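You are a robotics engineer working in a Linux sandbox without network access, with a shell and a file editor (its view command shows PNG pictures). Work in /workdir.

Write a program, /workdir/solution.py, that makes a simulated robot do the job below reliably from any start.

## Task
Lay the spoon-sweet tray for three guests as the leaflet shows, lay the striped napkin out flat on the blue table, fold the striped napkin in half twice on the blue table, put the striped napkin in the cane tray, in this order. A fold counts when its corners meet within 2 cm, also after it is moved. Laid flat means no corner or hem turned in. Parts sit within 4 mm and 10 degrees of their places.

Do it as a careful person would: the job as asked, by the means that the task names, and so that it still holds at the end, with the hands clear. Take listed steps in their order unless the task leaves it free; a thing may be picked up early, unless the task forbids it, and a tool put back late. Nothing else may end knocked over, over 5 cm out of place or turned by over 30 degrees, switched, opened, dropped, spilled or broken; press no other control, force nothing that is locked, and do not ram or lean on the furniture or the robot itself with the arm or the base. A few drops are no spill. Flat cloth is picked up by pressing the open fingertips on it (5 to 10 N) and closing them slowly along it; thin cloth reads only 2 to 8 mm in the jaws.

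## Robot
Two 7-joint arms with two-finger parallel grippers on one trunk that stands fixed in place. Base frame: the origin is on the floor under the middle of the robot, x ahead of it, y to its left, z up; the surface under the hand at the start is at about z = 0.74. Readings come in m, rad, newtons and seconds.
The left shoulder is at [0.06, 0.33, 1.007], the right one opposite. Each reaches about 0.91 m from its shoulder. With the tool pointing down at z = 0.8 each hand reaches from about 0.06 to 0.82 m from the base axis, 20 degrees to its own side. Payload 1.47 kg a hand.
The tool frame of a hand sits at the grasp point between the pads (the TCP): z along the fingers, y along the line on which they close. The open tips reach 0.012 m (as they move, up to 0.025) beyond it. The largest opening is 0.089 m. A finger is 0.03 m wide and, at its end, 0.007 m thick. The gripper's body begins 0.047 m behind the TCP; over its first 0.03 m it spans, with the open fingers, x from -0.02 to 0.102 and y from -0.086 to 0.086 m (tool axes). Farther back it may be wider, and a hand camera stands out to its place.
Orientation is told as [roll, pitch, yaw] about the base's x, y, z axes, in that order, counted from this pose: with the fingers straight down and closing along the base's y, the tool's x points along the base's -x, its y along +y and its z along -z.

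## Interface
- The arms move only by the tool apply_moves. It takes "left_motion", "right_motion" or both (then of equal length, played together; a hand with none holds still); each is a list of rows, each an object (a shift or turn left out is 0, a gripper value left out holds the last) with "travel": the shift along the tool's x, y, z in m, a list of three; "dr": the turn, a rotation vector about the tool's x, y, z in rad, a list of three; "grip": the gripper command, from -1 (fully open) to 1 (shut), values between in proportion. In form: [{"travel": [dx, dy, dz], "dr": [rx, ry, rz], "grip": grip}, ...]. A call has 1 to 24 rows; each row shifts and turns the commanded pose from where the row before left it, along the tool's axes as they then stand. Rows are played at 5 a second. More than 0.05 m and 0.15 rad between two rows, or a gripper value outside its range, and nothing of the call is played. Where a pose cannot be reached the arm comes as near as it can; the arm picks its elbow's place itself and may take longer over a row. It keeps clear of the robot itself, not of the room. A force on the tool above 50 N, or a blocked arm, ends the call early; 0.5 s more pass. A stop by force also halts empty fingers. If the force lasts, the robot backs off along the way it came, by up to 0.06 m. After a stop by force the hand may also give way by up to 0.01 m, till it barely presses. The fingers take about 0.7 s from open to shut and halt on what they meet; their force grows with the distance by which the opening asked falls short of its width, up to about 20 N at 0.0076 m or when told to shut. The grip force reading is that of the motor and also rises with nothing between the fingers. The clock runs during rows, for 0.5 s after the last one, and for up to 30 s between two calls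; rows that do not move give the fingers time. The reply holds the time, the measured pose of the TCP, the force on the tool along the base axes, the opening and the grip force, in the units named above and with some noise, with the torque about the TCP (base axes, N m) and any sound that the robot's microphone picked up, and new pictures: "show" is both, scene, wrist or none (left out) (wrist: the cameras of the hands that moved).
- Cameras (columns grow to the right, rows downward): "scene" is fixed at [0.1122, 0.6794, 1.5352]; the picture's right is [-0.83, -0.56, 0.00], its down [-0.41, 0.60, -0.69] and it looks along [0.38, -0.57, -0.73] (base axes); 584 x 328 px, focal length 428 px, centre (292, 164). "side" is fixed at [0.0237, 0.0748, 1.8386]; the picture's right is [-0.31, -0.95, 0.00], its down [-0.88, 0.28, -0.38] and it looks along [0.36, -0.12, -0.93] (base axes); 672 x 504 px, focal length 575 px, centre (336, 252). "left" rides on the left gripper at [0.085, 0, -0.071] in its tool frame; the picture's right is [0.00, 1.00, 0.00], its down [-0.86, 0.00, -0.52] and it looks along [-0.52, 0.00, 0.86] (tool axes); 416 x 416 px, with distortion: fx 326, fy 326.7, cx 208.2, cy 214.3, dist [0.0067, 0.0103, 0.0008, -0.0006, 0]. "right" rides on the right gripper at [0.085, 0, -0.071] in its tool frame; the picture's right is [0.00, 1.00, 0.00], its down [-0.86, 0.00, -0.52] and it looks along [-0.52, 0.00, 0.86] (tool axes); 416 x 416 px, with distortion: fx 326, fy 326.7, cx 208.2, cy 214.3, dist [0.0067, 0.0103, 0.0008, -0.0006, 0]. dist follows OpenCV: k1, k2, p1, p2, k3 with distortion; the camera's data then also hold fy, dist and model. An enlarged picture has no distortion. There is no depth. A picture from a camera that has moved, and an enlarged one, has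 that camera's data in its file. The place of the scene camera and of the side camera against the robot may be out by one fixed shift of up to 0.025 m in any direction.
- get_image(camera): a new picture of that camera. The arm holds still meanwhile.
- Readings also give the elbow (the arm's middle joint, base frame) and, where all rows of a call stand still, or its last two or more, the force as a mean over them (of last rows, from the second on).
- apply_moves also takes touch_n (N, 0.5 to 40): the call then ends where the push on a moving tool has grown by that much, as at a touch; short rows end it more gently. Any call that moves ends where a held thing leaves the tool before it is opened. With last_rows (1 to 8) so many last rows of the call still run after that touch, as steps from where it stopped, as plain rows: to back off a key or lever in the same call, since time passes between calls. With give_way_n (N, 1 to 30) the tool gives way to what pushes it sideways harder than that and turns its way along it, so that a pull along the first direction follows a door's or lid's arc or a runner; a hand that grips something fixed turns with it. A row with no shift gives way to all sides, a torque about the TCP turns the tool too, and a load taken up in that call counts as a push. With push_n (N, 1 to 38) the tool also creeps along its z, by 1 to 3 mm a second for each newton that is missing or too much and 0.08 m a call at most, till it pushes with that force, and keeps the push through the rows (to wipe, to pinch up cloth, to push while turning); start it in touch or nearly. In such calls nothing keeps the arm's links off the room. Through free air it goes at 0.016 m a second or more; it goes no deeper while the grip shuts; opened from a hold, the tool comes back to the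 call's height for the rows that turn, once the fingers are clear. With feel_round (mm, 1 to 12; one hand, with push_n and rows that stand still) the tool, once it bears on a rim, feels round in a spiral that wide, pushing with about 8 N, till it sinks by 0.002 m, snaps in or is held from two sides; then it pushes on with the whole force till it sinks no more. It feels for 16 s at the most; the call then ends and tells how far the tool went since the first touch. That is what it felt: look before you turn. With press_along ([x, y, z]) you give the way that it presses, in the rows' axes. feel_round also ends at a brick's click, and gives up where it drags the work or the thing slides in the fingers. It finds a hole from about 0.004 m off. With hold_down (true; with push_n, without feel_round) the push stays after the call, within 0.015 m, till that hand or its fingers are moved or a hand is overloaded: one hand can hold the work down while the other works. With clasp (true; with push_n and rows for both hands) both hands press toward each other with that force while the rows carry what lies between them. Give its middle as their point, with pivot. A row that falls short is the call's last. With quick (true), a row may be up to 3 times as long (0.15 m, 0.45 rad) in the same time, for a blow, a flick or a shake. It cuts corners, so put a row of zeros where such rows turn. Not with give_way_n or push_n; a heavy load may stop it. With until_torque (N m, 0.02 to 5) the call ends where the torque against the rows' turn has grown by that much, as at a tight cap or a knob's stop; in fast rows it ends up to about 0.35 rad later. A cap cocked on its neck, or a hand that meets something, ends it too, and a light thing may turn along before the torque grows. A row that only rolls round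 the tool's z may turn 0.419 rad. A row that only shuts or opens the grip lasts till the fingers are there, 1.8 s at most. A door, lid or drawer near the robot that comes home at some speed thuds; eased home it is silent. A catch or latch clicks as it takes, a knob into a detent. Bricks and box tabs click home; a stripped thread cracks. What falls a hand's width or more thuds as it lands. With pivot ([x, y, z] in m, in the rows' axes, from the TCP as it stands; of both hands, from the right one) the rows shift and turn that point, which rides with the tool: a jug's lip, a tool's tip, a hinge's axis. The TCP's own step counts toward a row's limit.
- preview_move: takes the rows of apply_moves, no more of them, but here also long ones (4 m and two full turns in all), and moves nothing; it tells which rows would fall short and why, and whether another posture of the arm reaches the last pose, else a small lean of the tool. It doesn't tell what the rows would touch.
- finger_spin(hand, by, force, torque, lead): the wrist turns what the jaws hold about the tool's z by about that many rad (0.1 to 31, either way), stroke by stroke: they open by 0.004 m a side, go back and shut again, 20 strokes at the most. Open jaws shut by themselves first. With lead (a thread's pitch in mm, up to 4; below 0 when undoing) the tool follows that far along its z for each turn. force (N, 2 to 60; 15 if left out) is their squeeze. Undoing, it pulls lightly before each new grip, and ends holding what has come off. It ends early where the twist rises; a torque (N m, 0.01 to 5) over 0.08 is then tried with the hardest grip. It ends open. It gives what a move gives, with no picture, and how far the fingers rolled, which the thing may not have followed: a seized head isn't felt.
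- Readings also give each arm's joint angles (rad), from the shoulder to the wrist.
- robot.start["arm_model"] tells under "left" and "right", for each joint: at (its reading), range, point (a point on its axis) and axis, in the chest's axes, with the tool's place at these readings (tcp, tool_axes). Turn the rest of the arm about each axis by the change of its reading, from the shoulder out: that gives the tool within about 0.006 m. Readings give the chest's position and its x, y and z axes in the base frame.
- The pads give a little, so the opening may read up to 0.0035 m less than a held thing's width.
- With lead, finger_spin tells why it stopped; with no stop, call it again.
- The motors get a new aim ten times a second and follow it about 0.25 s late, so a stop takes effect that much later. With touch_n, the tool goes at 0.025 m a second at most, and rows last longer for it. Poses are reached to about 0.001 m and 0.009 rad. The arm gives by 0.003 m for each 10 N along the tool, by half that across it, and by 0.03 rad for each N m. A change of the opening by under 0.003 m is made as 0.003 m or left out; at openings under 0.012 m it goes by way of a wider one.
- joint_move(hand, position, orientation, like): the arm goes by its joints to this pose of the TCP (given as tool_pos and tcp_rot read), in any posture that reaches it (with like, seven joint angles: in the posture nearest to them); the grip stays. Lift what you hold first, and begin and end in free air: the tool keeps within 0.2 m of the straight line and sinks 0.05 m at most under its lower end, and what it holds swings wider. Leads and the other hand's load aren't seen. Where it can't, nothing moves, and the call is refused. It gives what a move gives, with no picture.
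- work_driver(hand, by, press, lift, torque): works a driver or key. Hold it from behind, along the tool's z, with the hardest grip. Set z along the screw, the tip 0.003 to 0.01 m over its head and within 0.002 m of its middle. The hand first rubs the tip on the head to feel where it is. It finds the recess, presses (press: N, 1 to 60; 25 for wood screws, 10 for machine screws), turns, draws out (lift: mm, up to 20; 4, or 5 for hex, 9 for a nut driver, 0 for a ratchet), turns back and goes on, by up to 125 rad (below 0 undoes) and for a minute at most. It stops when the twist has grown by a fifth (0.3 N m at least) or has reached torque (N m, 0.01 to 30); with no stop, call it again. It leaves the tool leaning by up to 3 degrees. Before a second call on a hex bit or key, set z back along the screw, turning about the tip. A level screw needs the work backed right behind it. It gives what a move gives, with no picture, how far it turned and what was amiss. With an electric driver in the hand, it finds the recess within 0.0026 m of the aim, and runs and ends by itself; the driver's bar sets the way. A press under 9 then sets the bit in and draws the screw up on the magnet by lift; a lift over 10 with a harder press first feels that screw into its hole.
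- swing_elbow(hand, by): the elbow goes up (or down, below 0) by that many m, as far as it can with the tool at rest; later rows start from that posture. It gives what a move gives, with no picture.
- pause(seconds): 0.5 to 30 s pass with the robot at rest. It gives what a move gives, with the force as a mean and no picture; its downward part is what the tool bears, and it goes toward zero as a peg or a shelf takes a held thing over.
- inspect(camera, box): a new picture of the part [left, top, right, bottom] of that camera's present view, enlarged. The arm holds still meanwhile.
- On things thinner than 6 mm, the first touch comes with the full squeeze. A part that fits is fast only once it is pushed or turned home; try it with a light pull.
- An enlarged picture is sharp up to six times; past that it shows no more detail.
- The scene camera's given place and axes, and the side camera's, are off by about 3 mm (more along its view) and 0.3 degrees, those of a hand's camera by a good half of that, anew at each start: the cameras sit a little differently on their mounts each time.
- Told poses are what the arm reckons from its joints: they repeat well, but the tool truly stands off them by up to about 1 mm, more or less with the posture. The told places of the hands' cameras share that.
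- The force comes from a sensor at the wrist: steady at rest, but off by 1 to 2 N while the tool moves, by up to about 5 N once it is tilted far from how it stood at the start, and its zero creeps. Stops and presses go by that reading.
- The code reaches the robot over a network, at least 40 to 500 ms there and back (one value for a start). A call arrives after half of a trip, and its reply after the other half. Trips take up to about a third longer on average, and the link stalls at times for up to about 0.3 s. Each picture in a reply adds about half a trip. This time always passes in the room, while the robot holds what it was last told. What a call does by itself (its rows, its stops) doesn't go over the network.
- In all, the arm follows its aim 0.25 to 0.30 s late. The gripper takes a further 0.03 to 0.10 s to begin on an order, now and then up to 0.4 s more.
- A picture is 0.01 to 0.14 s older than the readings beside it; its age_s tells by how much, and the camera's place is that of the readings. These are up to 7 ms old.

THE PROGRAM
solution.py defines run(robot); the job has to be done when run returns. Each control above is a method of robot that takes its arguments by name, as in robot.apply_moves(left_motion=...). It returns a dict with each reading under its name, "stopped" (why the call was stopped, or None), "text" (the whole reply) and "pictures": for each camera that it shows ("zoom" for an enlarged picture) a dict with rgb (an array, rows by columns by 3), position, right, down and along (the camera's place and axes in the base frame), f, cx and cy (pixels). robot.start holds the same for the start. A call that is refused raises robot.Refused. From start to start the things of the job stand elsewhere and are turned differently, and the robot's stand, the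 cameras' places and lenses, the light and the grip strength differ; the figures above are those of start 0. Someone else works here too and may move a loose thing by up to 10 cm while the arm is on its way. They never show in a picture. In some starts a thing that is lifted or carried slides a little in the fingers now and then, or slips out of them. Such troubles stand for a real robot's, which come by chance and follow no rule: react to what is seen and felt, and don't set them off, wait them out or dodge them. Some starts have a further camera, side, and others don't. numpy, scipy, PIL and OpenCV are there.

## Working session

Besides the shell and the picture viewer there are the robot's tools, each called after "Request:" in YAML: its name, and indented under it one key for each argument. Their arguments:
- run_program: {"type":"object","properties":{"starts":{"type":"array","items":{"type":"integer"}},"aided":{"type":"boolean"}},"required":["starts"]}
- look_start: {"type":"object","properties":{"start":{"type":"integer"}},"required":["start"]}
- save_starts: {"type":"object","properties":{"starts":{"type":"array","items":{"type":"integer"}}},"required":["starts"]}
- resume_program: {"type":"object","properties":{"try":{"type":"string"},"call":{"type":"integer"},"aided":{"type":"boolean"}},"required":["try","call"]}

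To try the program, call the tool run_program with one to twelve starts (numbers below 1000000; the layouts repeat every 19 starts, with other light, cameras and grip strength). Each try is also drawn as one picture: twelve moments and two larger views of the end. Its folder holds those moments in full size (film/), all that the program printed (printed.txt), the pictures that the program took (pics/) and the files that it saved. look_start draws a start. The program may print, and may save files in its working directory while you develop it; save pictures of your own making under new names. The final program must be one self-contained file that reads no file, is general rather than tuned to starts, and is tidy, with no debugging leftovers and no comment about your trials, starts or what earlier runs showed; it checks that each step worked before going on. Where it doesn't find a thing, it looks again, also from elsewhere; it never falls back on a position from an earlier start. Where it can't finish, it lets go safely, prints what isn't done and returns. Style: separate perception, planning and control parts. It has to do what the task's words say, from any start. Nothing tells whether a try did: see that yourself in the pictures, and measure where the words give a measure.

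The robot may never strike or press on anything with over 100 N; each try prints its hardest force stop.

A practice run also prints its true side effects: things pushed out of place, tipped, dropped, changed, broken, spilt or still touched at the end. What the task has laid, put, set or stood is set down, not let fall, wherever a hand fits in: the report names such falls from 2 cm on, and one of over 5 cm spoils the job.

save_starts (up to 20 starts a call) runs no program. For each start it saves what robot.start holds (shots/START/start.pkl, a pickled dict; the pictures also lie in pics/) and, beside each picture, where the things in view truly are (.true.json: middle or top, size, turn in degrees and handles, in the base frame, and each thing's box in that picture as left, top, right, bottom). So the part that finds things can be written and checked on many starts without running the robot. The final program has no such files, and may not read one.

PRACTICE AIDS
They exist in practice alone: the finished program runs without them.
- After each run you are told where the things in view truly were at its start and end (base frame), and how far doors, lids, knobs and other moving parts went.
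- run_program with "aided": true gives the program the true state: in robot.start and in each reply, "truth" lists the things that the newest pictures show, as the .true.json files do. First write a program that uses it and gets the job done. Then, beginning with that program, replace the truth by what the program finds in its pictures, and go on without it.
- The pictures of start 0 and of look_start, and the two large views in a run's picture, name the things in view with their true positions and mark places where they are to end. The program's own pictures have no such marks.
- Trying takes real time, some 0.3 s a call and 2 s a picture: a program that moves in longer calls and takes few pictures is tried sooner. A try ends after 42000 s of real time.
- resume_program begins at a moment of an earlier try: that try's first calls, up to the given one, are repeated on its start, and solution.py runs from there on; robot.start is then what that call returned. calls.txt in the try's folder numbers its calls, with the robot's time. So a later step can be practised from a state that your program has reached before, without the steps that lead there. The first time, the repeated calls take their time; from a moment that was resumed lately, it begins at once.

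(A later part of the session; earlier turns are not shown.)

Request:
run_program:
  starts: [325,327,329,351,333,336,356,338,320,347,340,353]
  aided: true

```text
start 325: the program ran to its end; ended at 1541 s after 799 calls; force stops 0; side effects: none; picture: runs/074_start325/film.png
truly, at the start (base frame, m): serving tray middle [0.552, 0.145, 0.761], turned -79.0 degrees; guest glass middle [0.343, 0.307, 0.778], turned -174.0 degrees; sweet dish middle [0.425, 0.537, 0.756], turned 131.0 degrees; sweet fork middle [0.377, 0.152, 0.8], turned -87.0 degrees; guest glass middle [0.507, 0.425, 0.778], turned -89.0 degrees; sweet dish middle [0.394, -0.044, 0.756], turned 73.0 degrees; sweet fork middle [0.378, 0.128, 0.8], turned -87.0 degrees; guest glass middle [0.56, 0.351, 0.778], turned -61.0 degrees; sweet dish middle [0.36, 0.407, 0.756], turned 65.0 degrees; sweet fork middle [0.385, 0.105, 0.8], turned -87.0 degrees; fig sweet jar middle [0.669, 0.389, 0.774], turned -111.0 degrees; striped napkin middle [0.59, -0.136, 0.754], its own corners [[0.525, -0.038, 0.741], [0.532, -0.092, 0.741], [0.675, -0.21, 0.741], [0.687, -0.086, 0.742]], 31% lying open; blue table top [0.655, 0.05, 0.74], turned 90.0 degrees; cane tray top [0.504, -0.424, 0.745], turned 107.0 degrees; fork block middle [0.381, 0.128, 0.757], turned -87.0 degrees; leaflet middle [0.832, 0.269, 0.873], turned -86.0 degrees
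truly, at the end (base frame, m): serving tray middle [0.552, 0.145, 0.761], turned -79.0 degrees; guest glass middle [0.581, 0.191, 0.786], turned 141.0 degrees; sweet dish middle [0.5, 0.241, 0.764], turned 62.0 degrees; sweet fork middle [0.533, 0.065, 0.808], turned 101.0 degrees; guest glass middle [0.569, 0.255, 0.786], turned -148.0 degrees; sweet dish middle [0.523, 0.114, 0.764], turned 87.0 degrees; sweet fork middle [0.542, 0.017, 0.808], turned -79.0 degrees; guest glass middle [0.593, 0.126, 0.786], turned -95.0 degrees; sweet dish middle [0.512, 0.178, 0.764], turned 8.0 degrees; sweet fork middle [0.537, 0.041, 0.808], turned -79.0 degrees; fig sweet jar middle [0.607, 0.053, 0.782], turned -142.0 degrees; striped napkin middle [0.498, -0.431, 0.749], its own corners [[0.452, -0.513, 0.746], [0.458, -0.504, 0.752], [0.462, -0.51, 0.755], [0.457, -0.516, 0.746]], 27% lying open; blue table top [0.655, 0.05, 0.74], turned 90.0 degrees; cane tray top [0.504, -0.423, 0.745], turned 108.0 degrees

start 327: the program ran to its end; ended at 1525 s after 730 calls; force stops 0; side effects: none; picture: runs/074_start327/film.png
truly, at the start (base frame, m): serving tray middle [0.659, 0.161, 0.761], turned -85.0 degrees; guest glass middle [0.589, 0.51, 0.778], turned -46.0 degrees; sweet dish middle [0.456, 0.215, 0.756], turned 45.0 degrees; sweet fork middle [0.368, 0.094, 0.8], turned -90.0 degrees; guest glass middle [0.738, 0.478, 0.778], turned 169.0 degrees; sweet dish middle [0.434, -0.114, 0.756], turned -166.0 degrees; sweet fork middle [0.368, 0.07, 0.8], turned -90.0 degrees; guest glass middle [0.579, 0.387, 0.778], turned 10.0 degrees; sweet dish middle [0.524, 0.105, 0.756], turned -177.0 degrees; sweet fork middle [0.374, 0.046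, 0.8], turned -90.0 degrees; fig sweet jar middle [0.443, 0.466, 0.774], turned 85.0 degrees; striped napkin middle [0.571, -0.184, 0.756], its own corners [[0.468, -0.134, 0.742], [0.498, -0.182, 0.741], [0.658, -0.188, 0.741], [0.639, -0.1, 0.741]], 30% lying open; blue table top [0.705, 0.0, 0.74], turned 90.0 degrees; cane tray top [0.579, -0.453, 0.745], turned 126.0 degrees; fork block middle [0.371, 0.07, 0.757], turned -90.0 degrees; cane tray middle [0.579, -0.453, 0.751], turned -54.0 degrees
truly, at the end (base frame, m): serving tray middle [0.659, 0.161, 0.761], turned -85.0 degrees; guest glass middle [0.686, 0.269, 0.786], turned -122.0 degrees; sweet dish middle [0.622, 0.199, 0.764], turned 15.0 degrees; sweet fork middle [0.634, 0.06, 0.808], turned 95.0 degrees; guest glass middle [0.691, 0.204, 0.786], turned 99.0 degrees; sweet dish middle [0.616, 0.263, 0.764], turned -161.0 degrees; sweet fork middle [0.636, 0.036, 0.808], turned -85.0 degrees; guest glass middle [0.697, 0.139, 0.786], turned -36.0 degrees; sweet dish middle [0.628, 0.134, 0.764], turned 163.0 degrees; sweet fork middle [0.632, 0.084, 0.808], turned -85.0 degrees; fig sweet jar middle [0.705, 0.066, 0.782], turned 111.0 degrees; striped napkin middle [0.451, -0.18, 0.745], its own corners [[0.422, -0.085, 0.742], [0.416, -0.097, 0.741], [0.422, -0.104, 0.745], [0.425, -0.104, 0.744]], 26% lying open; blue table top [0.705, 0.0, 0.74], turned 90.0 degrees; cane tray top [0.579, -0.455, 0.745], turned 125.0 degrees
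Not done: the napkin is not laid flat, folded and stowed (time).

start 329: the program ran to its end; ended at 1375 s after 657 calls; force stops 0; side effects: none; picture: runs/074_start329/film.png
truly, at the start (base frame, m): serving tray middle [0.587, 0.133, 0.761], turned 97.0 degrees; guest glass middle [0.51, 0.386, 0.778], turned 23.0 degrees; sweet dish middle [0.587, 0.474, 0.756], turned -128.0 degrees; sweet fork middle [0.392, 0.166, 0.8], turned -74.0 degrees; guest glass middle [0.688, 0.409, 0.778], turned 110.0 degrees; sweet dish middle [0.481, 0.522, 0.756], turned 177.0 degrees; sweet fork middle [0.398, 0.143, 0.8], turned -74.0 degrees; guest glass middle [0.674, 0.533, 0.778], turned 107.0 degrees; sweet dish middle [0.406, 0.371, 0.756], turned 119.0 degrees; sweet fork middle [0.41, 0.121, 0.8], turned -74.0 degrees; fig sweet jar middle [0.358, -0.063, 0.774], turned -71.0 degrees; striped napkin middle [0.524, -0.186, 0.754], its own corners [[0.444, -0.099, 0.741], [0.47, -0.148, 0.741], [0.615, -0.259, 0.741], [0.63, -0.158, 0.741]], 31% lying open; blue table top [0.705, 0.0, 0.74], turned 90.0 degrees; cane tray top [0.61, -0.466, 0.745], turned 111.0 degrees; fork block middle [0.401, 0.143, 0.757], turned -74.0 degrees; leaflet middle [0.886, 0.088, 0.873], turned -110.0 degrees
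truly, at the end (base frame, m): serving tray middle [0.586, 0.133, 0.761], turned 97.0 degrees; guest glass middle [0.548, 0.154, 0.786], turned -16.0 degrees; sweet dish middle [0.626, 0.099, 0.765], turned 154.0 degrees; sweet fork middle [0.607, 0.259, 0.808], turned 98.0 degrees; guest glass middle [0.557, 0.089, 0.786], turned 53.0 degrees; sweet dish middle [0.634, 0.033, 0.764], turned 108.0 degrees; sweet fork middle [0.614, 0.212, 0.808], turned -83.0 degrees; guest glass middle [0.564, 0.024, 0.786], turned 34.0 degrees; sweet dish middle [0.618, 0.163, 0.764], turned 71.0 degrees; sweet fork middle [0.611, 0.236, 0.808], turned -83.0 degrees; fig sweet jar middle [0.539, 0.229, 0.782], turned -25.0 degrees; striped napkin middle [0.604, -0.473, 0.748], its own corners [[0.567, -0.558, 0.75], [0.569, -0.554, 0.754], [0.567, -0.558, 0.755], [0.572, -0.554, 0.759]], 26% lying open; blue table top [0.705, 0.0, 0.74], turned 90.0 degrees; cane tray top [0.609, -0.467, 0.745], turned 112.0 degrees

start 351: the program ran to its end; ended at 1344 s after 614 calls; force stops 0; side effects: none; picture: runs/074_start351/film.png
truly, at the start (base frame, m): serving tray middle [0.475, 0.11, 0.761], turned 83.0 degrees; guest glass middle [0.462, 0.503, 0.778], turned -168.0 degrees; sweet dish middle [0.505, 0.406, 0.756], turned -30.0 degrees; sweet fork middle [0.335, 0.031, 0.8], turned -97.0 degrees; guest glass middle [0.293, 0.155, 0.778], turned 68.0 degrees; sweet dish middle [0.29, 0.471, 0.756], turned 27.0 degrees; sweet fork middle [0.333, 0.007, 0.8], turned -97.0 degrees; guest glass middle [0.613, 0.295, 0.778], turned -95.0 degrees; sweet dish middle [0.257, 0.045, 0.756], turned -92.0 degrees; sweet fork middle [0.335, -0.017, 0.8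], turned -97.0 degrees; fig sweet jar middle [0.345, 0.361, 0.774], turned -122.0 degrees; striped napkin middle [0.466, -0.163, 0.755], its own corners [[0.364, -0.108, 0.741], [0.402, -0.151, 0.741], [0.569, -0.194, 0.741], [0.53, -0.083, 0.741]], 31% lying open; blue table top [0.555, 0.0, 0.74], turned 90.0 degrees; cane tray top [0.454, -0.473, 0.745], turned 126.0 degrees; leaflet middle [0.767, 0.157, 0.873], turned -94.0 degrees; fork block middle [0.335, 0.007, 0.757], turned -97.0 degrees
truly, at the end (base frame, m): serving tray middle [0.475, 0.11, 0.761], turned 83.0 degrees; guest glass middle [0.426, 0.01, 0.786], turned 101.0 degrees; sweet dish middle [0.505, 0.065, 0.764], turned -100.0 degrees; sweet fork middle [0.525, 0.203, 0.808], turned 83.0 degrees; guest glass middle [0.443, 0.138, 0.786], turned 52.0 degrees; sweet dish middle [0.498, 0.0, 0.764], turned -66.0 degrees; sweet fork middle [0.522, 0.18, 0.808], turned -97.0 degrees; guest glass middle [0.434, 0.074, 0.786], turned -163.0 degrees; sweet dish middle [0.513, 0.131, 0.764], turned -74.0 degrees; sweet fork middle [0.526, 0.228, 0.808], turned -97.0 degrees; fig sweet jar middle [0.452, 0.212, 0.782], turned -147.0 degrees; striped napkin middle [0.369, -0.282, 0.748], its own corners [[0.35, -0.431, 0.741], [0.356, -0.379, 0.741], [0.43, -0.254, 0.741], [0.241, -0.2, 0.74]], 54% lying open; blue table top [0.555, 0.0, 0.74], turned 90.0 degrees; cane tray top [0.457, -0.472, 0.745], turned 126.0 degrees; cane tray middle [0.457, -0.472, 0.751], turned -54.0 degrees
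Not done: the napkin is not laid flat, folded and stowed (time).

start 333: the program ran to its end; ended at 1400 s after 757 calls; force stops 0; side effects: none; picture: runs/074_start333/film.png
truly, at the start (base frame, m): serving tray middle [0.49, 0.172, 0.761], turned 93.0 degrees; guest glass middle [0.345, 0.267, 0.778], turned -20.0 degrees; sweet dish middle [0.254, 0.487, 0.756], turned -87.0 degrees; sweet fork middle [0.326, 0.159, 0.8], turned -77.0 degrees; guest glass middle [0.367, 0.458, 0.778], turned -129.0 degrees; sweet dish middle [0.245, 0.258, 0.756], turned 72.0 degrees; sweet fork middle [0.332, 0.136, 0.8], turned -77.0 degrees; guest glass middle [0.669, 0.419, 0.778], turned 86.0 degrees; sweet dish middle [0.242, -0.049, 0.756], turned 64.0 degrees; sweet fork middle [0.342, 0.114, 0.8], turned -77.0 degrees; fig sweet jar middle [0.339, -0.063, 0.774], turned 80.0 degrees; striped napkin middle [0.462, -0.177, 0.755], its own corners [[0.355, -0.131, 0.741], [0.386, -0.174, 0.741], [0.557, -0.199, 0.741], [0.511, -0.081, 0.741]], 32% lying open; blue table top [0.555, 0.0, 0.74], turned 90.0 degrees; fork block middle [0.334, 0.137, 0.757], turned -77.0 degrees; leaflet middle [0.756, 0.089, 0.873], turned -87.0 degrees; cane tray middle [0.312, -0.421, 0.751], turned -95.0 degrees
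truly, at the end (base frame, m): serving tray middle [0.49, 0.172, 0.761], turned 93.0 degrees; guest glass middle [0.452, 0.195, 0.786], turned -51.0 degrees; sweet dish middle [0.529, 0.068, 0.764], turned -176.0 degrees; sweet fork middle [0.521, 0.296, 0.808], turned 93.0 degrees; guest glass middle [0.459, 0.065, 0.786], turned 151.0 degrees; sweet dish middle [0.521, 0.2, 0.764], turned 140.0 degrees; sweet fork middle [0.524, 0.249, 0.808], turned -87.0 degrees; guest glass middle [0.457, 0.13, 0.786], turned 20.0 degrees; sweet dish middle [0.527, 0.133, 0.764], turned 82.0 degrees; sweet fork middle [0.523, 0.273, 0.808], turned -87.0 degrees; fig sweet jar middle [0.449, 0.27, 0.782], turned 129.0 degrees; striped napkin middle [0.447, -0.232, 0.744], its own corners [[0.259, -0.184, 0.742], [0.393, -0.333, 0.741], [0.625, -0.285, 0.741], [0.499, -0.065, 0.759]], 86% lying open; blue table top [0.555, 0.0, 0.74], turned 90.0 degrees; cane tray top [0.313, -0.421, 0.745], turned 85.0 degrees; cane tray middle [0.313, -0.421, 0.751], turned -95.0 degrees
Not done: the napkin is not laid flat, folded and stowed (time).

start 336: the program ran to its end; ended at 1497 s after 672 calls; force stops 0; side effects: none; picture: runs/074_start336/film.png
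truly, at the start (base frame, m): serving tray middle [0.46, 0.054, 0.761], turned -85.0 degrees; guest glass middle [0.29, 0.212, 0.778], turned -11.0 degrees; sweet dish middle [0.356, 0.38, 0.756], turned 0.0 degrees; sweet fork middle [0.235, -0.066, 0.8], turned -68.0 degrees; guest glass middle [0.612, 0.421, 0.778], turned -18.0 degrees; sweet dish middle [0.515, 0.477, 0.756], turned 86.0 degrees; sweet fork middle [0.244, -0.089, 0.8], turned -68.0 degrees; guest glass middle [0.473, 0.35, 0.778], turned 53.0 degrees; sweet dish middle [0.299, 0.076, 0.756], turned 1.0 degrees; sweet fork middle [0.258, -0.109, 0.8], turned -68.0 degrees; fig sweet jar middle [0.387, 0.279, 0.774], turned -122.0 degrees; striped napkin middle [0.386, -0.23, 0.754], its own corners [[0.285, -0.172, 0.742], [0.305, -0.214, 0.741], [0.479, -0.257, 0.741], [0.47, -0.152, 0.741]], 31% lying open; blue table top [0.555, -0.05, 0.74], turned 90.0 degrees; cane tray top [0.403, -0.491, 0.745], turned 56.0 degrees; fork block middle [0.246, -0.088, 0.757], turned -68.0 degrees
truly, at the end (base frame, m): serving tray middle [0.46, 0.054, 0.761], turned -85.0 degrees; guest glass middle [0.497, 0.033, 0.786], turned -26.0 degrees; sweet dish middle [0.422, 0.09, 0.764], turned -58.0 degrees; sweet fork middle [0.428, -0.023, 0.808], turned -85.0 degrees; guest glass middle [0.487, 0.162, 0.786], turned -83.0 degrees; sweet dish middle [0.417, 0.154, 0.764], turned 21.0 degrees; sweet fork middle [0.437, -0.072, 0.808], turned -85.0 degrees; guest glass middle [0.493, 0.097, 0.786], turned -6.0 degrees; sweet dish middle [0.428, 0.025, 0.764], turned 1.0 degrees; sweet fork middle [0.435, -0.048, 0.808], turned -85.0 degrees; fig sweet jar middle [0.505, -0.043, 0.782], turned -166.0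 degrees; striped napkin middle [0.399, -0.494, 0.748], its own corners [[0.312, -0.509, 0.757], [0.324, -0.516, 0.761], [0.307, -0.51, 0.746], [0.309, -0.511, 0.747]], 27% lying open; blue table top [0.555, -0.05, 0.74], turned 90.0 degrees; cane tray top [0.404, -0.492, 0.745], turned 56.0 degrees; cane tray middle [0.404, -0.492, 0.751], turned -124.0 degrees

start 356: the program ran to its end; ended at 1532 s after 768 calls; force stops 0; side effects: none; picture: runs/074_start356/film.png
truly, at the start (base frame, m): serving tray middle [0.49, 0.22, 0.761], turned -82.0 degrees; guest glass middle [0.334, 0.264, 0.778], turned 159.0 degrees; sweet dish middle [0.371, 0.656, 0.756], turned -76.0 degrees; sweet fork middle [0.226, 0.169, 0.8], turned -67.0 degrees; guest glass middle [0.384, 0.421, 0.778], turned -19.0 degrees; sweet dish middle [0.293, 0.362, 0.756], turned 50.0 degrees; sweet fork middle [0.236, 0.147, 0.8], turned -67.0 degrees; guest glass middle [0.479, 0.512, 0.778], turned -142.0 degrees; sweet dish middle [0.255, 0.276, 0.756], turned -90.0 degrees; sweet fork middle [0.25, 0.127, 0.8], turned -67.0 degrees; fig sweet jar middle [0.352, 0.046, 0.774], turned 79.0 degrees; striped napkin middle [0.408, -0.04, 0.755], its own corners [[0.292, -0.006, 0.747], [0.336, -0.038, 0.741], [0.518, -0.048, 0.741], [0.461, 0.059, 0.741]], 33% lying open; blue table top [0.555, 0.1, 0.74], turned 90.0 degrees; cane tray top [0.317, -0.27, 0.745], turned 84.0 degrees; leaflet middle [0.757, 0.227, 0.873], turned -100.0 degrees; fork block middle [0.238, 0.148, 0.757], turned -67.0 degrees
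truly, at the end (base frame, m): serving tray middle [0.49, 0.22, 0.761], turned -82.0 degrees; guest glass middle [0.528, 0.199, 0.786], turned 137.0 degrees; sweet dish middle [0.442, 0.318, 0.764], turned -164.0 degrees; sweet fork middle [0.467, 0.141, 0.808], turned 98.0 degrees; guest glass middle [0.52, 0.265, 0.786], turned -88.0 degrees; sweet dish middle [0.449, 0.254, 0.764], turned -82.0 degrees; sweet fork middle [0.473, 0.093, 0.808], turned -82.0 degrees; guest glass middle [0.511, 0.33, 0.786], turned 140.0 degrees; sweet dish middle [0.458, 0.19, 0.764], turned 158.0 degrees; sweet fork middle [0.47, 0.117, 0.808], turned -82.0 degrees; fig sweet jar middle [0.538, 0.125, 0.782], turned 102.0 degrees; striped napkin middle [0.313, -0.275, 0.748], its own corners [[0.242, -0.331, 0.747], [0.242, -0.329, 0.752], [0.241, -0.337, 0.751], [0.257, -0.339, 0.75]], 27% lying open; blue table top [0.555, 0.1, 0.74], turned 90.0 degrees; cane tray top [0.318, -0.272, 0.745], turned 83.0 degrees

start 338: the program ran to its end; ended at 1325 s after 576 calls; force stops 0; side effects: none; picture: runs/074_start338/film.png
truly, at the start (base frame, m): serving tray middle [0.658, 0.056, 0.761], turned -92.0 degrees; guest glass middle [0.807, 0.348, 0.778], turned -80.0 degrees; sweet dish middle [0.539, 0.336, 0.756], turned 100.0 degrees; sweet fork middle [0.41, 0.04, 0.8], turned -93.0 degrees; guest glass middle [0.536, 0.435, 0.778], turned 32.0 degrees; sweet dish middle [0.484, 0.045, 0.756], turned 100.0 degrees; sweet fork middle [0.408, 0.016, 0.8], turned -93.0 degrees; guest glass middle [0.484, 0.209, 0.778], turned -150.0 degrees; sweet dish middle [0.387, 0.223, 0.756], turned 50.0 degrees; sweet fork middle [0.413, -0.008, 0.8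], turned -93.0 degrees; fig sweet jar middle [0.619, 0.304, 0.774], turned 93.0 degrees; striped napkin middle [0.548, -0.224, 0.755], its own corners [[0.434, -0.187, 0.741], [0.478, -0.226, 0.741], [0.643, -0.228, 0.741], [0.606, -0.13, 0.741]], 31% lying open; blue table top [0.705, -0.05, 0.74], turned 90.0 degrees; cane tray top [0.561, -0.462, 0.745], turned 94.0 degrees; fork block middle [0.411, 0.016, 0.757], turned -93.0 degrees
truly, at the end (base frame, m): serving tray middle [0.659, 0.056, 0.761], turned -92.0 degrees; guest glass middle [0.696, 0.096, 0.786], turned -152.0 degrees; sweet dish middle [0.626, 0.098, 0.764], turned 49.0 degrees; sweet fork middle [0.616, -0.041, 0.808], turned -92.0 degrees; guest glass middle [0.7, 0.16, 0.786], turned -40.0 degrees; sweet dish middle [0.624, 0.033, 0.764], turned 74.0 degrees; sweet fork middle [0.618, -0.017, 0.808], turned -92.0 degrees; guest glass middle [0.694, 0.03, 0.786], turned 119.0 degrees; sweet dish middle [0.629, 0.163, 0.764], turned 18.0 degrees; sweet fork middle [0.622, -0.066, 0.808], turned 88.0 degrees; fig sweet jar middle [0.69, -0.045, 0.782], turned 96.0 degrees; striped napkin middle [0.498, -0.311, 0.748], its own corners [[0.676, -0.268, 0.741], [0.487, -0.297, 0.741], [0.336, -0.365, 0.752], [0.536, -0.323, 0.741]], 33% lying open; blue table top [0.705, -0.05, 0.74], turned 90.0 degrees; cane tray top [0.56, -0.461, 0.745], turned 94.0 degrees
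Not done: the napkin is not laid flat, folded and stowed (time).

start 320: the program ran to its end; ended at 1473 s after 619 calls; force stops 0; side effects: none; picture: runs/074_start320/film.png
truly, at the start (base frame, m): serving tray middle [0.589, 0.185, 0.761], turned -93.0 degrees; guest glass middle [0.452, 0.304, 0.778], turned 138.0 degrees; sweet dish middle [0.39, 0.423, 0.756], turned 8.0 degrees; sweet fork middle [0.329, 0.05, 0.8], turned -51.0 degrees; guest glass middle [0.692, 0.42, 0.778], turned 90.0 degrees; sweet dish middle [0.332, 0.333, 0.756], turned -60.0 degrees; sweet fork middle [0.344, 0.031, 0.8], turned -51.0 degrees; guest glass middle [0.484, 0.423, 0.778], turned -129.0 degrees; sweet dish middle [0.371, 0.182, 0.756], turned -125.0 degrees; sweet fork middle [0.364, 0.016, 0.8], turned -51.0 degrees; fig sweet jar middle [0.46, 0.071, 0.774], turned 23.0 degrees; striped napkin middle [0.529, -0.149, 0.756], its own corners [[0.44, -0.086, 0.741], [0.468, -0.131, 0.741], [0.629, -0.192, 0.741], [0.577, -0.061, 0.741]], 31% lying open; blue table top [0.655, 0.05, 0.74], turned 90.0 degrees; cane tray top [0.508, -0.385, 0.745], turned 120.0 degrees; fork block middle [0.346, 0.033, 0.757], turned -51.0 degrees; cane tray middle [0.508, -0.385, 0.751], turned -60.0 degrees
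truly, at the end (base frame, m): serving tray middle [0.589, 0.185, 0.761], turned -93.0 degrees; guest glass middle [0.625, 0.159, 0.786], turned 97.0 degrees; sweet dish middle [0.562, 0.291, 0.764], turned -61.0 degrees; sweet fork middle [0.548, 0.112, 0.808], turned -93.0 degrees; guest glass middle [0.628, 0.223, 0.786], turned 17.0 degrees; sweet dish middle [0.559, 0.227, 0.764], turned -113.0 degrees; sweet fork middle [0.55, 0.064, 0.808], turned -93.0 degrees; guest glass middle [0.63, 0.289, 0.786], turned 158.0 degrees; sweet dish middle [0.555, 0.162, 0.764], turned -153.0 degrees; sweet fork middle [0.551, 0.089, 0.808], turned -93.0 degrees; fig sweet jar middle [0.62, 0.083, 0.782], turned 35.0 degrees; striped napkin middle [0.481, -0.164, 0.743], its own corners [[0.311, -0.079, 0.741], [0.567, 0.001, 0.745], [0.643, -0.258, 0.741], [0.407, -0.317, 0.746]], 91% lying open; blue table top [0.655, 0.05, 0.74], turned 90.0 degrees; cane tray top [0.507, -0.383, 0.745], turned 120.0 degrees
Not done: the napkin is not laid flat, folded and stowed (time).

start 347: the program ran to its end; ended at 1299 s after 643 calls; force stops 0; side effects: none; picture: runs/074_start347/film.png
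truly, at the start (base frame, m): serving tray middle [0.5, 0.161, 0.761], turned -88.0 degrees; guest glass middle [0.548, 0.362, 0.778], turned 13.0 degrees; sweet dish middle [0.247, 0.571, 0.756], turned -149.0 degrees; sweet fork middle [0.229, 0.097, 0.8], turned -84.0 degrees; guest glass middle [0.446, 0.391, 0.778], turned -71.0 degrees; sweet dish middle [0.266, 0.238, 0.756], turned 27.0 degrees; sweet fork middle [0.232, 0.073, 0.8], turned -84.0 degrees; guest glass middle [0.665, 0.523, 0.778], turned -148.0 degrees; sweet dish middle [0.356, 0.393, 0.756], turned -42.0 degrees; sweet fork middle [0.239, 0.05, 0.8], turned -84.0 degrees; fig sweet jar middle [0.368, 0.093, 0.774], turned 10.0 degrees; striped napkin middle [0.443, -0.072, 0.755], its own corners [[0.349, -0.006, 0.741], [0.369, -0.031, 0.741], [0.537, -0.113, 0.741], [0.535, -0.006, 0.741]], 31% lying open; blue table top [0.555, 0.05, 0.74], turned 90.0 degrees; cane tray top [0.367, -0.377, 0.745], turned 111.0 degrees; cane tray middle [0.367, -0.377, 0.751], turned -69.0 degrees; fork block middle [0.234, 0.073, 0.757], turned -84.0 degrees
truly, at the end (base frame, m): serving tray middle [0.5, 0.161, 0.761], turned -88.0 degrees; guest glass middle [0.537, 0.137, 0.786], turned -36.0 degrees; sweet dish middle [0.463, 0.263, 0.764], turned 107.0 degrees; sweet fork middle [0.469, 0.085, 0.808], turned 92.0 degrees; guest glass middle [0.534, 0.201, 0.786], turned -139.0 degrees; sweet dish middle [0.467, 0.135, 0.764], turned 9.0 degrees; sweet fork middle [0.47, 0.037, 0.808], turned -88.0 degrees; guest glass middle [0.532, 0.268, 0.786], turned 133.0 degrees; sweet dish middle [0.465, 0.199, 0.764], turned -100.0 degrees; sweet fork middle [0.469, 0.062, 0.808], turned -88.0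 degrees; fig sweet jar middle [0.539, 0.061, 0.782], turned 20.0 degrees; striped napkin middle [0.362, -0.387, 0.748], its own corners [[0.33, -0.468, 0.754], [0.325, -0.47, 0.747], [0.325, -0.473, 0.746], [0.339, -0.459, 0.765]], 26% lying open; blue table top [0.555, 0.05, 0.74], turned 90.0 degrees; cane tray top [0.366, -0.381, 0.745], turned 111.0 degrees; cane tray middle [0.366, -0.381, 0.751], turned -69.0 degrees

start 340: the program ran to its end; ended at 1507 s after 788 calls; force stops 0; side effects: none; picture: runs/074_start340/film.png
truly, at the start (base frame, m): serving tray middle [0.507, 0.156, 0.761], turned -95.0 degrees; guest glass middle [0.638, 0.519, 0.778], turned -131.0 degrees; sweet dish middle [0.284, 0.322, 0.756], turned -142.0 degrees; sweet fork middle [0.256, 0.06, 0.8], turned -107.0 degrees; guest glass middle [0.552, 0.442, 0.778], turned 3.0 degrees; sweet dish middle [0.427, 0.437, 0.756], turned -121.0 degrees; sweet fork middle [0.249, 0.037, 0.8], turned -107.0 degrees; guest glass middle [0.383, 0.543, 0.778], turned 5.0 degrees; sweet dish middle [0.269, 0.227, 0.756], turned 175.0 degrees; sweet fork middle [0.247, 0.013, 0.8], turned -107.0 degrees; fig sweet jar middle [0.368, 0.13, 0.774], turned 1.0 degrees; striped napkin middle [0.403, -0.171, 0.755], its own corners [[0.322, -0.084, 0.741], [0.347, -0.137, 0.741], [0.49, -0.233, 0.741], [0.5, -0.122, 0.741]], 31% lying open; blue table top [0.555, 0.0, 0.74], turned 90.0 degrees; cane tray top [0.397, -0.445, 0.745], turned 77.0 degrees; fork block middle [0.251, 0.036, 0.757], turned -107.0 degrees; cane tray middle [0.397, -0.445, 0.751], turned -103.0 degrees
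truly, at the end (base frame, m): serving tray middle [0.529, 0.248, 0.761], turned -95.0 degrees; guest glass middle [0.569, 0.283, 0.786], turned 144.0 degrees; sweet dish middle [0.497, 0.29, 0.764], turned 83.0 degrees; sweet fork middle [0.485, 0.153, 0.808], turned 85.0 degrees; guest glass middle [0.562, 0.219, 0.786], turned -62.0 degrees; sweet dish middle [0.492, 0.226, 0.764], turned 173.0 degrees; sweet fork middle [0.485, 0.128, 0.808], turned -95.0 degrees; guest glass middle [0.575, 0.35, 0.786], turned 126.0 degrees; sweet dish middle [0.503, 0.355, 0.764], turned 56.0 degrees; sweet fork middle [0.489, 0.177, 0.808], turned -95.0 degrees; fig sweet jar middle [0.556, 0.145, 0.782], turned 12.0 degrees; striped napkin middle [0.39, -0.45, 0.748], its own corners [[0.317, -0.494, 0.758], [0.317, -0.505, 0.746], [0.31, -0.5, 0.748], [0.31, -0.495, 0.755]], 27% lying open; blue table top [0.555, 0.0, 0.74], turned 90.0 degrees; cane tray top [0.395, -0.444, 0.745], turned 76.0 degrees; cane tray middle [0.395, -0.444, 0.751], turned -104.0 degrees

start 353: the program ran to its end; ended at 1278 s after 618 calls; force stops 0; side effects: none; picture: runs/074_start353/film.png
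truly, at the start (base frame, m): serving tray middle [0.482, 0.072, 0.761], turned 94.0 degrees; guest glass middle [0.336, 0.218, 0.778], turned 171.0 degrees; sweet dish middle [0.223, 0.32, 0.756], turned 101.0 degrees; sweet fork middle [0.287, -0.017, 0.8], turned -121.0 degrees; guest glass middle [0.441, 0.291, 0.778], turned -178.0 degrees; sweet dish middle [0.2, 0.152, 0.756], turned 153.0 degrees; sweet fork middle [0.275, -0.037, 0.8], turned -121.0 degrees; guest glass middle [0.612, 0.31, 0.778], turned 138.0 degrees; sweet dish middle [0.249, -0.154, 0.756], turned 73.0 degrees; sweet fork middle [0.267, -0.061, 0.8], turned -121.0 degrees; fig sweet jar middle [0.335, 0.07, 0.774], turned -103.0 degrees; striped napkin middle [0.431, -0.24, 0.755], its own corners [[0.339, -0.176, 0.741], [0.362, -0.22, 0.741], [0.525, -0.277, 0.741], [0.466, -0.127, 0.741]], 35% lying open; blue table top [0.555, -0.1, 0.74], turned 90.0 degrees; cane tray top [0.342, -0.549, 0.745], turned 101.0 degrees; fork block middle [0.277, -0.039, 0.757], turned -121.0 degrees; cane tray middle [0.342, -0.549, 0.751], turned -79.0 degrees
truly, at the end (base frame, m): serving tray middle [0.482, 0.072, 0.761], turned 94.0 degrees; guest glass middle [0.446, 0.095, 0.786], turned 155.0 degrees; sweet dish middle [0.523, -0.031, 0.764], turned 155.0 degrees; sweet fork middle [0.513, 0.174, 0.808], turned 94.0 degrees; guest glass middle [0.45, 0.03, 0.786], turned 130.0 degrees; sweet dish middle [0.515, 0.102, 0.764], turned 135.0 degrees; sweet fork middle [0.515, 0.15, 0.808], turned -86.0 degrees; guest glass middle [0.455, -0.035, 0.786], turned 82.0 degrees; sweet dish middle [0.519, 0.034, 0.764], turned 96.0 degrees; sweet fork middle [0.511, 0.201, 0.808], turned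 -86.0 degrees; fig sweet jar middle [0.439, 0.169, 0.782], turned -73.0 degrees; striped napkin middle [0.431, -0.287, 0.744], its own corners [[0.56, -0.379, 0.741], [0.393, -0.44, 0.743], [0.251, -0.231, 0.741], [0.488, -0.133, 0.74]], 81% lying open; blue table top [0.555, -0.1, 0.74], turned 90.0 degrees; cane tray top [0.34, -0.548, 0.745], turned 101.0 degrees; cane tray middle [0.34, -0.548, 0.751], turned -79.0 degrees
Not done: the napkin is not laid flat, folded and stowed (time).
```

```bash
cd /workdir/dev; python3 s.py '074*' | cut -c1-700; OMP_NUM_THREADS=1 python3 t96.py '074*' | cut -c1-200
```

```text
320 L16 TRAY-DONE#335@19m .34 t .43 S .66 S .78 S 1.00(d8) S 1.00(d10) w 1.02(d5) 
   FOLD#451@37m [469:140x280 d4 e5,9] > [480:140x279 d32 e6,9] > [491:141x280 d34 e5,9] sc2.0 [503:144x145 d3 E13] ALL-DONE#505@49m > <#513 again> .28 t .42 S .96(d34) S 1.01(d15) w 1.01(d14) FLIP .63 S <#618 TROUBLE time>
325 L2 <#99 it does not go in> <#135 it slipped in the fingers> TRAY-DONE#421@21m .34 t .35 <#489 the fingers met something> .36 S .73 S .96(d13) S 1.02(d10) S 1.03(d5) 
   FOLD#566@38m [584:140x281 d4 e5,11] > [595:140x278 d26 e5,19] sc2.3 [607:145x145 d6 E19] ALL-DONE#609@46m > <#617 again> .28 t .34 S .59 S 1.04(d9) w 1.04(d4) 
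   FOLD#703@62m [721:141x283 d6 e1,13] > [731:141x279 d31 e2,14] sc2.0 [743:143x143 d4 E14] > [756:141x142 d18 E20] > [767:142x142 d15 E20] sc3.1 STOW29 laid True 783 E14 NAPKIN-DONE#794@79m
327 L4 <#46 the jaws missed it> TRAY-DONE#407@21m .32 t .33 S .60 S 1.03(d2) 
   FOLD#486@31m [503:142x283 d5 e5,7] > [514:141x280 d19 e4,8] sc2.0 [526:144x145 d2 E12] ALL-DONE#528@38m > <#535 again> .28 t .24 t .40 S .69 S 1.00(d6) 
   FOLD#604@57m [621:139x283 d6 e8,9] > [632:143x281 d17 e7,9] sc2.0 [644:139x151 d6 E19] > [656:140x149 d31 E22] > [668:140x149 d26 E23] > [682:140x149 d23 E23] > [694:140x149 d25 E23] > [705:138x151 d15 E19] <#707 it does not lie ready at the tab> [709:139x151 d14 E19] > <#729 TROUBLE time>
329 L6 <#138 the jaws missed it> TRAY-DONE#352@19m .33 t .36 S .47 S .40 S .58 S .81 S 1.02(d10) w 1.02(d9) S 1.02(d10) w 1.02(d9) FLIP .62 S 1.03(d11) w 1.03(d6) 
   FOLD#564@56m [583:140x282 d5 e3,10] > [594:140x281 d18 e8,11] sc2.0 [607:144x144 d5 E10] > [619:143x144 d14 E14] [634:142x144 d12 E14] sc3.2 STOW84 laid True 650 E11 NAPKIN-DONE#652@72m
333 L10 TRAY-DONE#423@18m .34 t .38 t .34 S .40 S .80 S 1.01(d8) w 1.02(d7) S 1.01(d9) w 1.04(d6) 
   FOLD#568@38m [586:141x282 d6 e1,6] > [598:141x284 d19 e4,6] > [608:141x284 d17 e4,6] sc2.1 [620:142x145 d4 E8] ALL-DONE#622@48m > <#629 again> .27 t .34 S .50 S .69 <#696 the jaws missed it> .69 S .83 > .69 S <#756 TROUBLE time>
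336 L13 <#50 the jaws missed it> TRAY-DONE#305@17m .33 t .34 > .32 t .33 t .52 S .84 > .77 S .92 S .93 S .92 > .78 S .86 S .99(d16) w 1.01(d13) w 1.01(d9) w 1.01(d9) w 1.01(d8) S 1.03(d5) 
   FOLD#560@60m [577:142x284 d8 e2,2] > [587:142x279 d20 e2,6] > [597:141x282 d16 e2,6] sc2.3 [609:142x143 d3 E23] > [622:141x142 d11 E27] sc3.5 STOW34 laid True 638 E23 NAPKIN-DONE#649@77m
338 L15 TRAY-DONE#325@18m .33 t .43 S .83 S 1.01(d4) 
   FOLD#391@27m [407:141x282 d3 e5,12] > [417:140x279 d19 e5,15] sc2.4 [429:142x144 d2 E12] ALL-DONE#431@34m > <#438 again> .27 t .42 S .44 t .53 t .46 t .46 t .47 t .41 t .33 t .33 t <#575 TROUBLE time>
340 L17 <#189 it slipped in the fingers> <#255 it slipped in the fingers> <#452 it does not go in> TRAY-DONE#588@30m .33 t .35 S .48 S .78 S 1.01(d7) w 1.01(d3) 
   FOLD#691@48m [709:141x283 d5 e6,10] > [722:141x280 d20 e8,10] > [732:140x281 d18 e7,10] sc2.4 [744:142x143 d13 E16] > [756:143x145 d14 E25] sc3.2 STOW45 laid True 772 E16 NAPKIN-DONE#783@66m
347 L5 TRAY-DONE#303@15m .33 t .44 S .81 S .99(d5) S 1.05(d4) 
   FOLD#389@26m [407:142x281 d4 e3,4] > [419:141x281 d27 e3,6] sc2.0 [431:142x143 d3 E13] ALL-DONE#433@33m > <#440 again> .27 t .54 S .75 S .99(d26) w .99(d25) FLIP .61 S 1.03(d14) w 1.03(d9) w 1.04(d6) 
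   FOLD#556@56m [574:141x279 d3 e7,10] > [587:141x282 d24 e9,23] sc2.4 [599:141x143 d4 E29] > [611:143x143 d15 E35] sc3.5 STOW87 laid True 627 E27 NAPKIN-DONE#638@73m
351 L9 TRAY-DONE#330@18m .33 t .36 t .34 S .50 S .81 S .99(d8) w 1.00(d8) w 1.00(d5) S 1.03(d4) S 1.04(d8) w 1.04(d5) 
   FOLD#489@44m [505:141x284 d11 e3,10] [508:142x284 d11 e3,10] S .51 t <#534 the jaws missed it> .52 t .38 S .52 S .51 S <#613 TROUBLE time>
353 L11 TRAY-DONE#346@18m .37 t .39 > .37 S .52 S .99(d9) S 1.01(d5) S 1.03(d3) 
   FOLD#462@36m [478:140x281 d5 e5,10] > [491:143x284 d21 e5,10] > [501:141x284 d16 e5,11] sc2.0 [513:143x143 d3 E22] ALL-DONE#515@46m > <#522 again> .27 t <#533 the jaws missed it> .27 t .26 t .29 t .35 S .44 S <#617 TROUBLE time>
356 L14 TRAY-DONE#405@20m .35 t .43 S .65 S .99(d10) w .99(d6) S .97(d4) S 1.03(d4) 
   FOLD#525@36m [545:142x282 d3 e7,15] > [556:141x280 d35 e6,13] sc2.3 [568:144x146 d4 E14] ALL-DONE#570@45m > <#578 again> .27 t .35 S .69 S .68 S .72 > .66 S 1.01(d5) 
   FOLD#680@69m [699:140x279 d3 e5,9] > [710:141x280 d31 e6,10] sc2.1 [722:142x144 d4 E12] > [735:140x144 d11 E14] sc3.7 STOW48 laid True 751 E18 NAPKIN-DONE#762@84m
left lower | left upper | right lower | right upper
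074_336 slot  554  577 g 4 d5 z 1>  3  -0  1|g 3 d4 z 1>  2  -1  2|g 5 d3 z 7>  0  -1  1|g 4 d5 z 1>  2   0  1 e 2  2 d8
074_347 slot  383  407 g 3 d1 z 1>  6  -0  1|g 6 d3 z 1>  4  -2  2|g 2 d2 z 1>  2  -2  1|g 4 d0 z 4>  2  -1  5 e 3  4 d4
074_333 slot  561  586 g 2 d4 z 1>  6   2  1|g 2 d4 z 1> -0   2  2|g 3 d2 z 1> -1   4  1|g 7 d6 z 1> -1   3  2 e 6  1 d6
074_327 edge  479  503 g 3 d2 z 1>  7   4  1|g 2 d1 z 1>  0   3  2|g 4 d1 z 1> -0   2  1|g 1 d1 z 1>  5   1  1 e 7  5 d4
074_327 edge  597  621 g 2 d3 z 1> -1   2  1|g 5 d6 z 1>  7  -1  2|g 7 d3 z 1>  4   2  1|g 1 d1 z 1> -4   1  2 e 9  8 d6
074_320 edge  445  469 g 3 d1 z 8>  3  -1  1|g 5 d4 z 2> -2   0  8|g 2 d4 z 2> -1  -3  1|g 1 d1 z 1>  3  -1  4 e 9  5 d4
074_356 slot  674  699 g 3 d2 z 1>  0  -4 10|g 4 d4 z 7> -3  -0 18|g 4 d4 z 1>  1  -2  1|g 2 d3 z 1>  2   2  4 e 9  5 d3
074_353 slot  456  478 g 3 d2 z 1> -2   3  1|g 4 d2 z 1>  2  -0  2|g 3 d2 z 2>  6  -1  1|g 3 d4 z 1>  3 -10  2 e 5 10 d5
074_340 slot  685  709 g12 d0 z 9> -4  -2  1|g 3 d1 z 1>  6  -1  1|g 6 d0 z 7>  6  -5  1|g 1 d1 z 1>  1  -1  1 e10  6 d6
074_351 slot  483  505 g 5 d3 z 1>  2   1  1|g 4 d1 z 1>  1   2  4|g 5 d2 z10> -8  -1  1|g 2 d5 z 1>  2  -2  1 e 3 10 d11
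074_347 slot  550  574 g 3 d1 z 1>  5  -1  1|g 9 d6 z 1>  2  -7  9|g 9 d7 z22>  3  -1  1|g 5 d4 z 1> -3  -1  4 e10  7 d3
074_329 edge  558  583 g 1 d4 z 1>  9  -0  5|g 7 d4 z 9>  2  -5 11|g 4 d1 z 6> -1  -1  1|g 9 d5 z 1> -2  -3  3 e10  3 d5
074_325 edge  560  584 g 2 d3 z 1>  6   2  4|g 4 d5 z 1>  3  -2  4|g 3 d1 z 5>  1   2  1|g 6 d5 z 1>  2  -9  3 e 5 11 d5
074_338 edge  386  407 g 6 d0 z 1> -3   0  2|g 6 d4 z 1>  2  -2  3|g 1 d4 z 5>  7  -2  1|g 3 d1 z 5>  2  -4 11 e 5 12 d4
074_325 edge  677  721 g 5 d1 z 1>  3   1  1|g 3 d4 z 1>  3   1  2|g 5 d4 z 1>  2   1  7|g 9 d4 z 8> -8  -6 12 e 1 13 d6
074_356 slot  519  545 g 2 d2 z 7> -1   3  1|g 1 d3 z 1>  6   4  2|g 2 d0 z 6>  1 -14 16|g 2 d1 z 1> -1   1 16 e 7 15 d3
```

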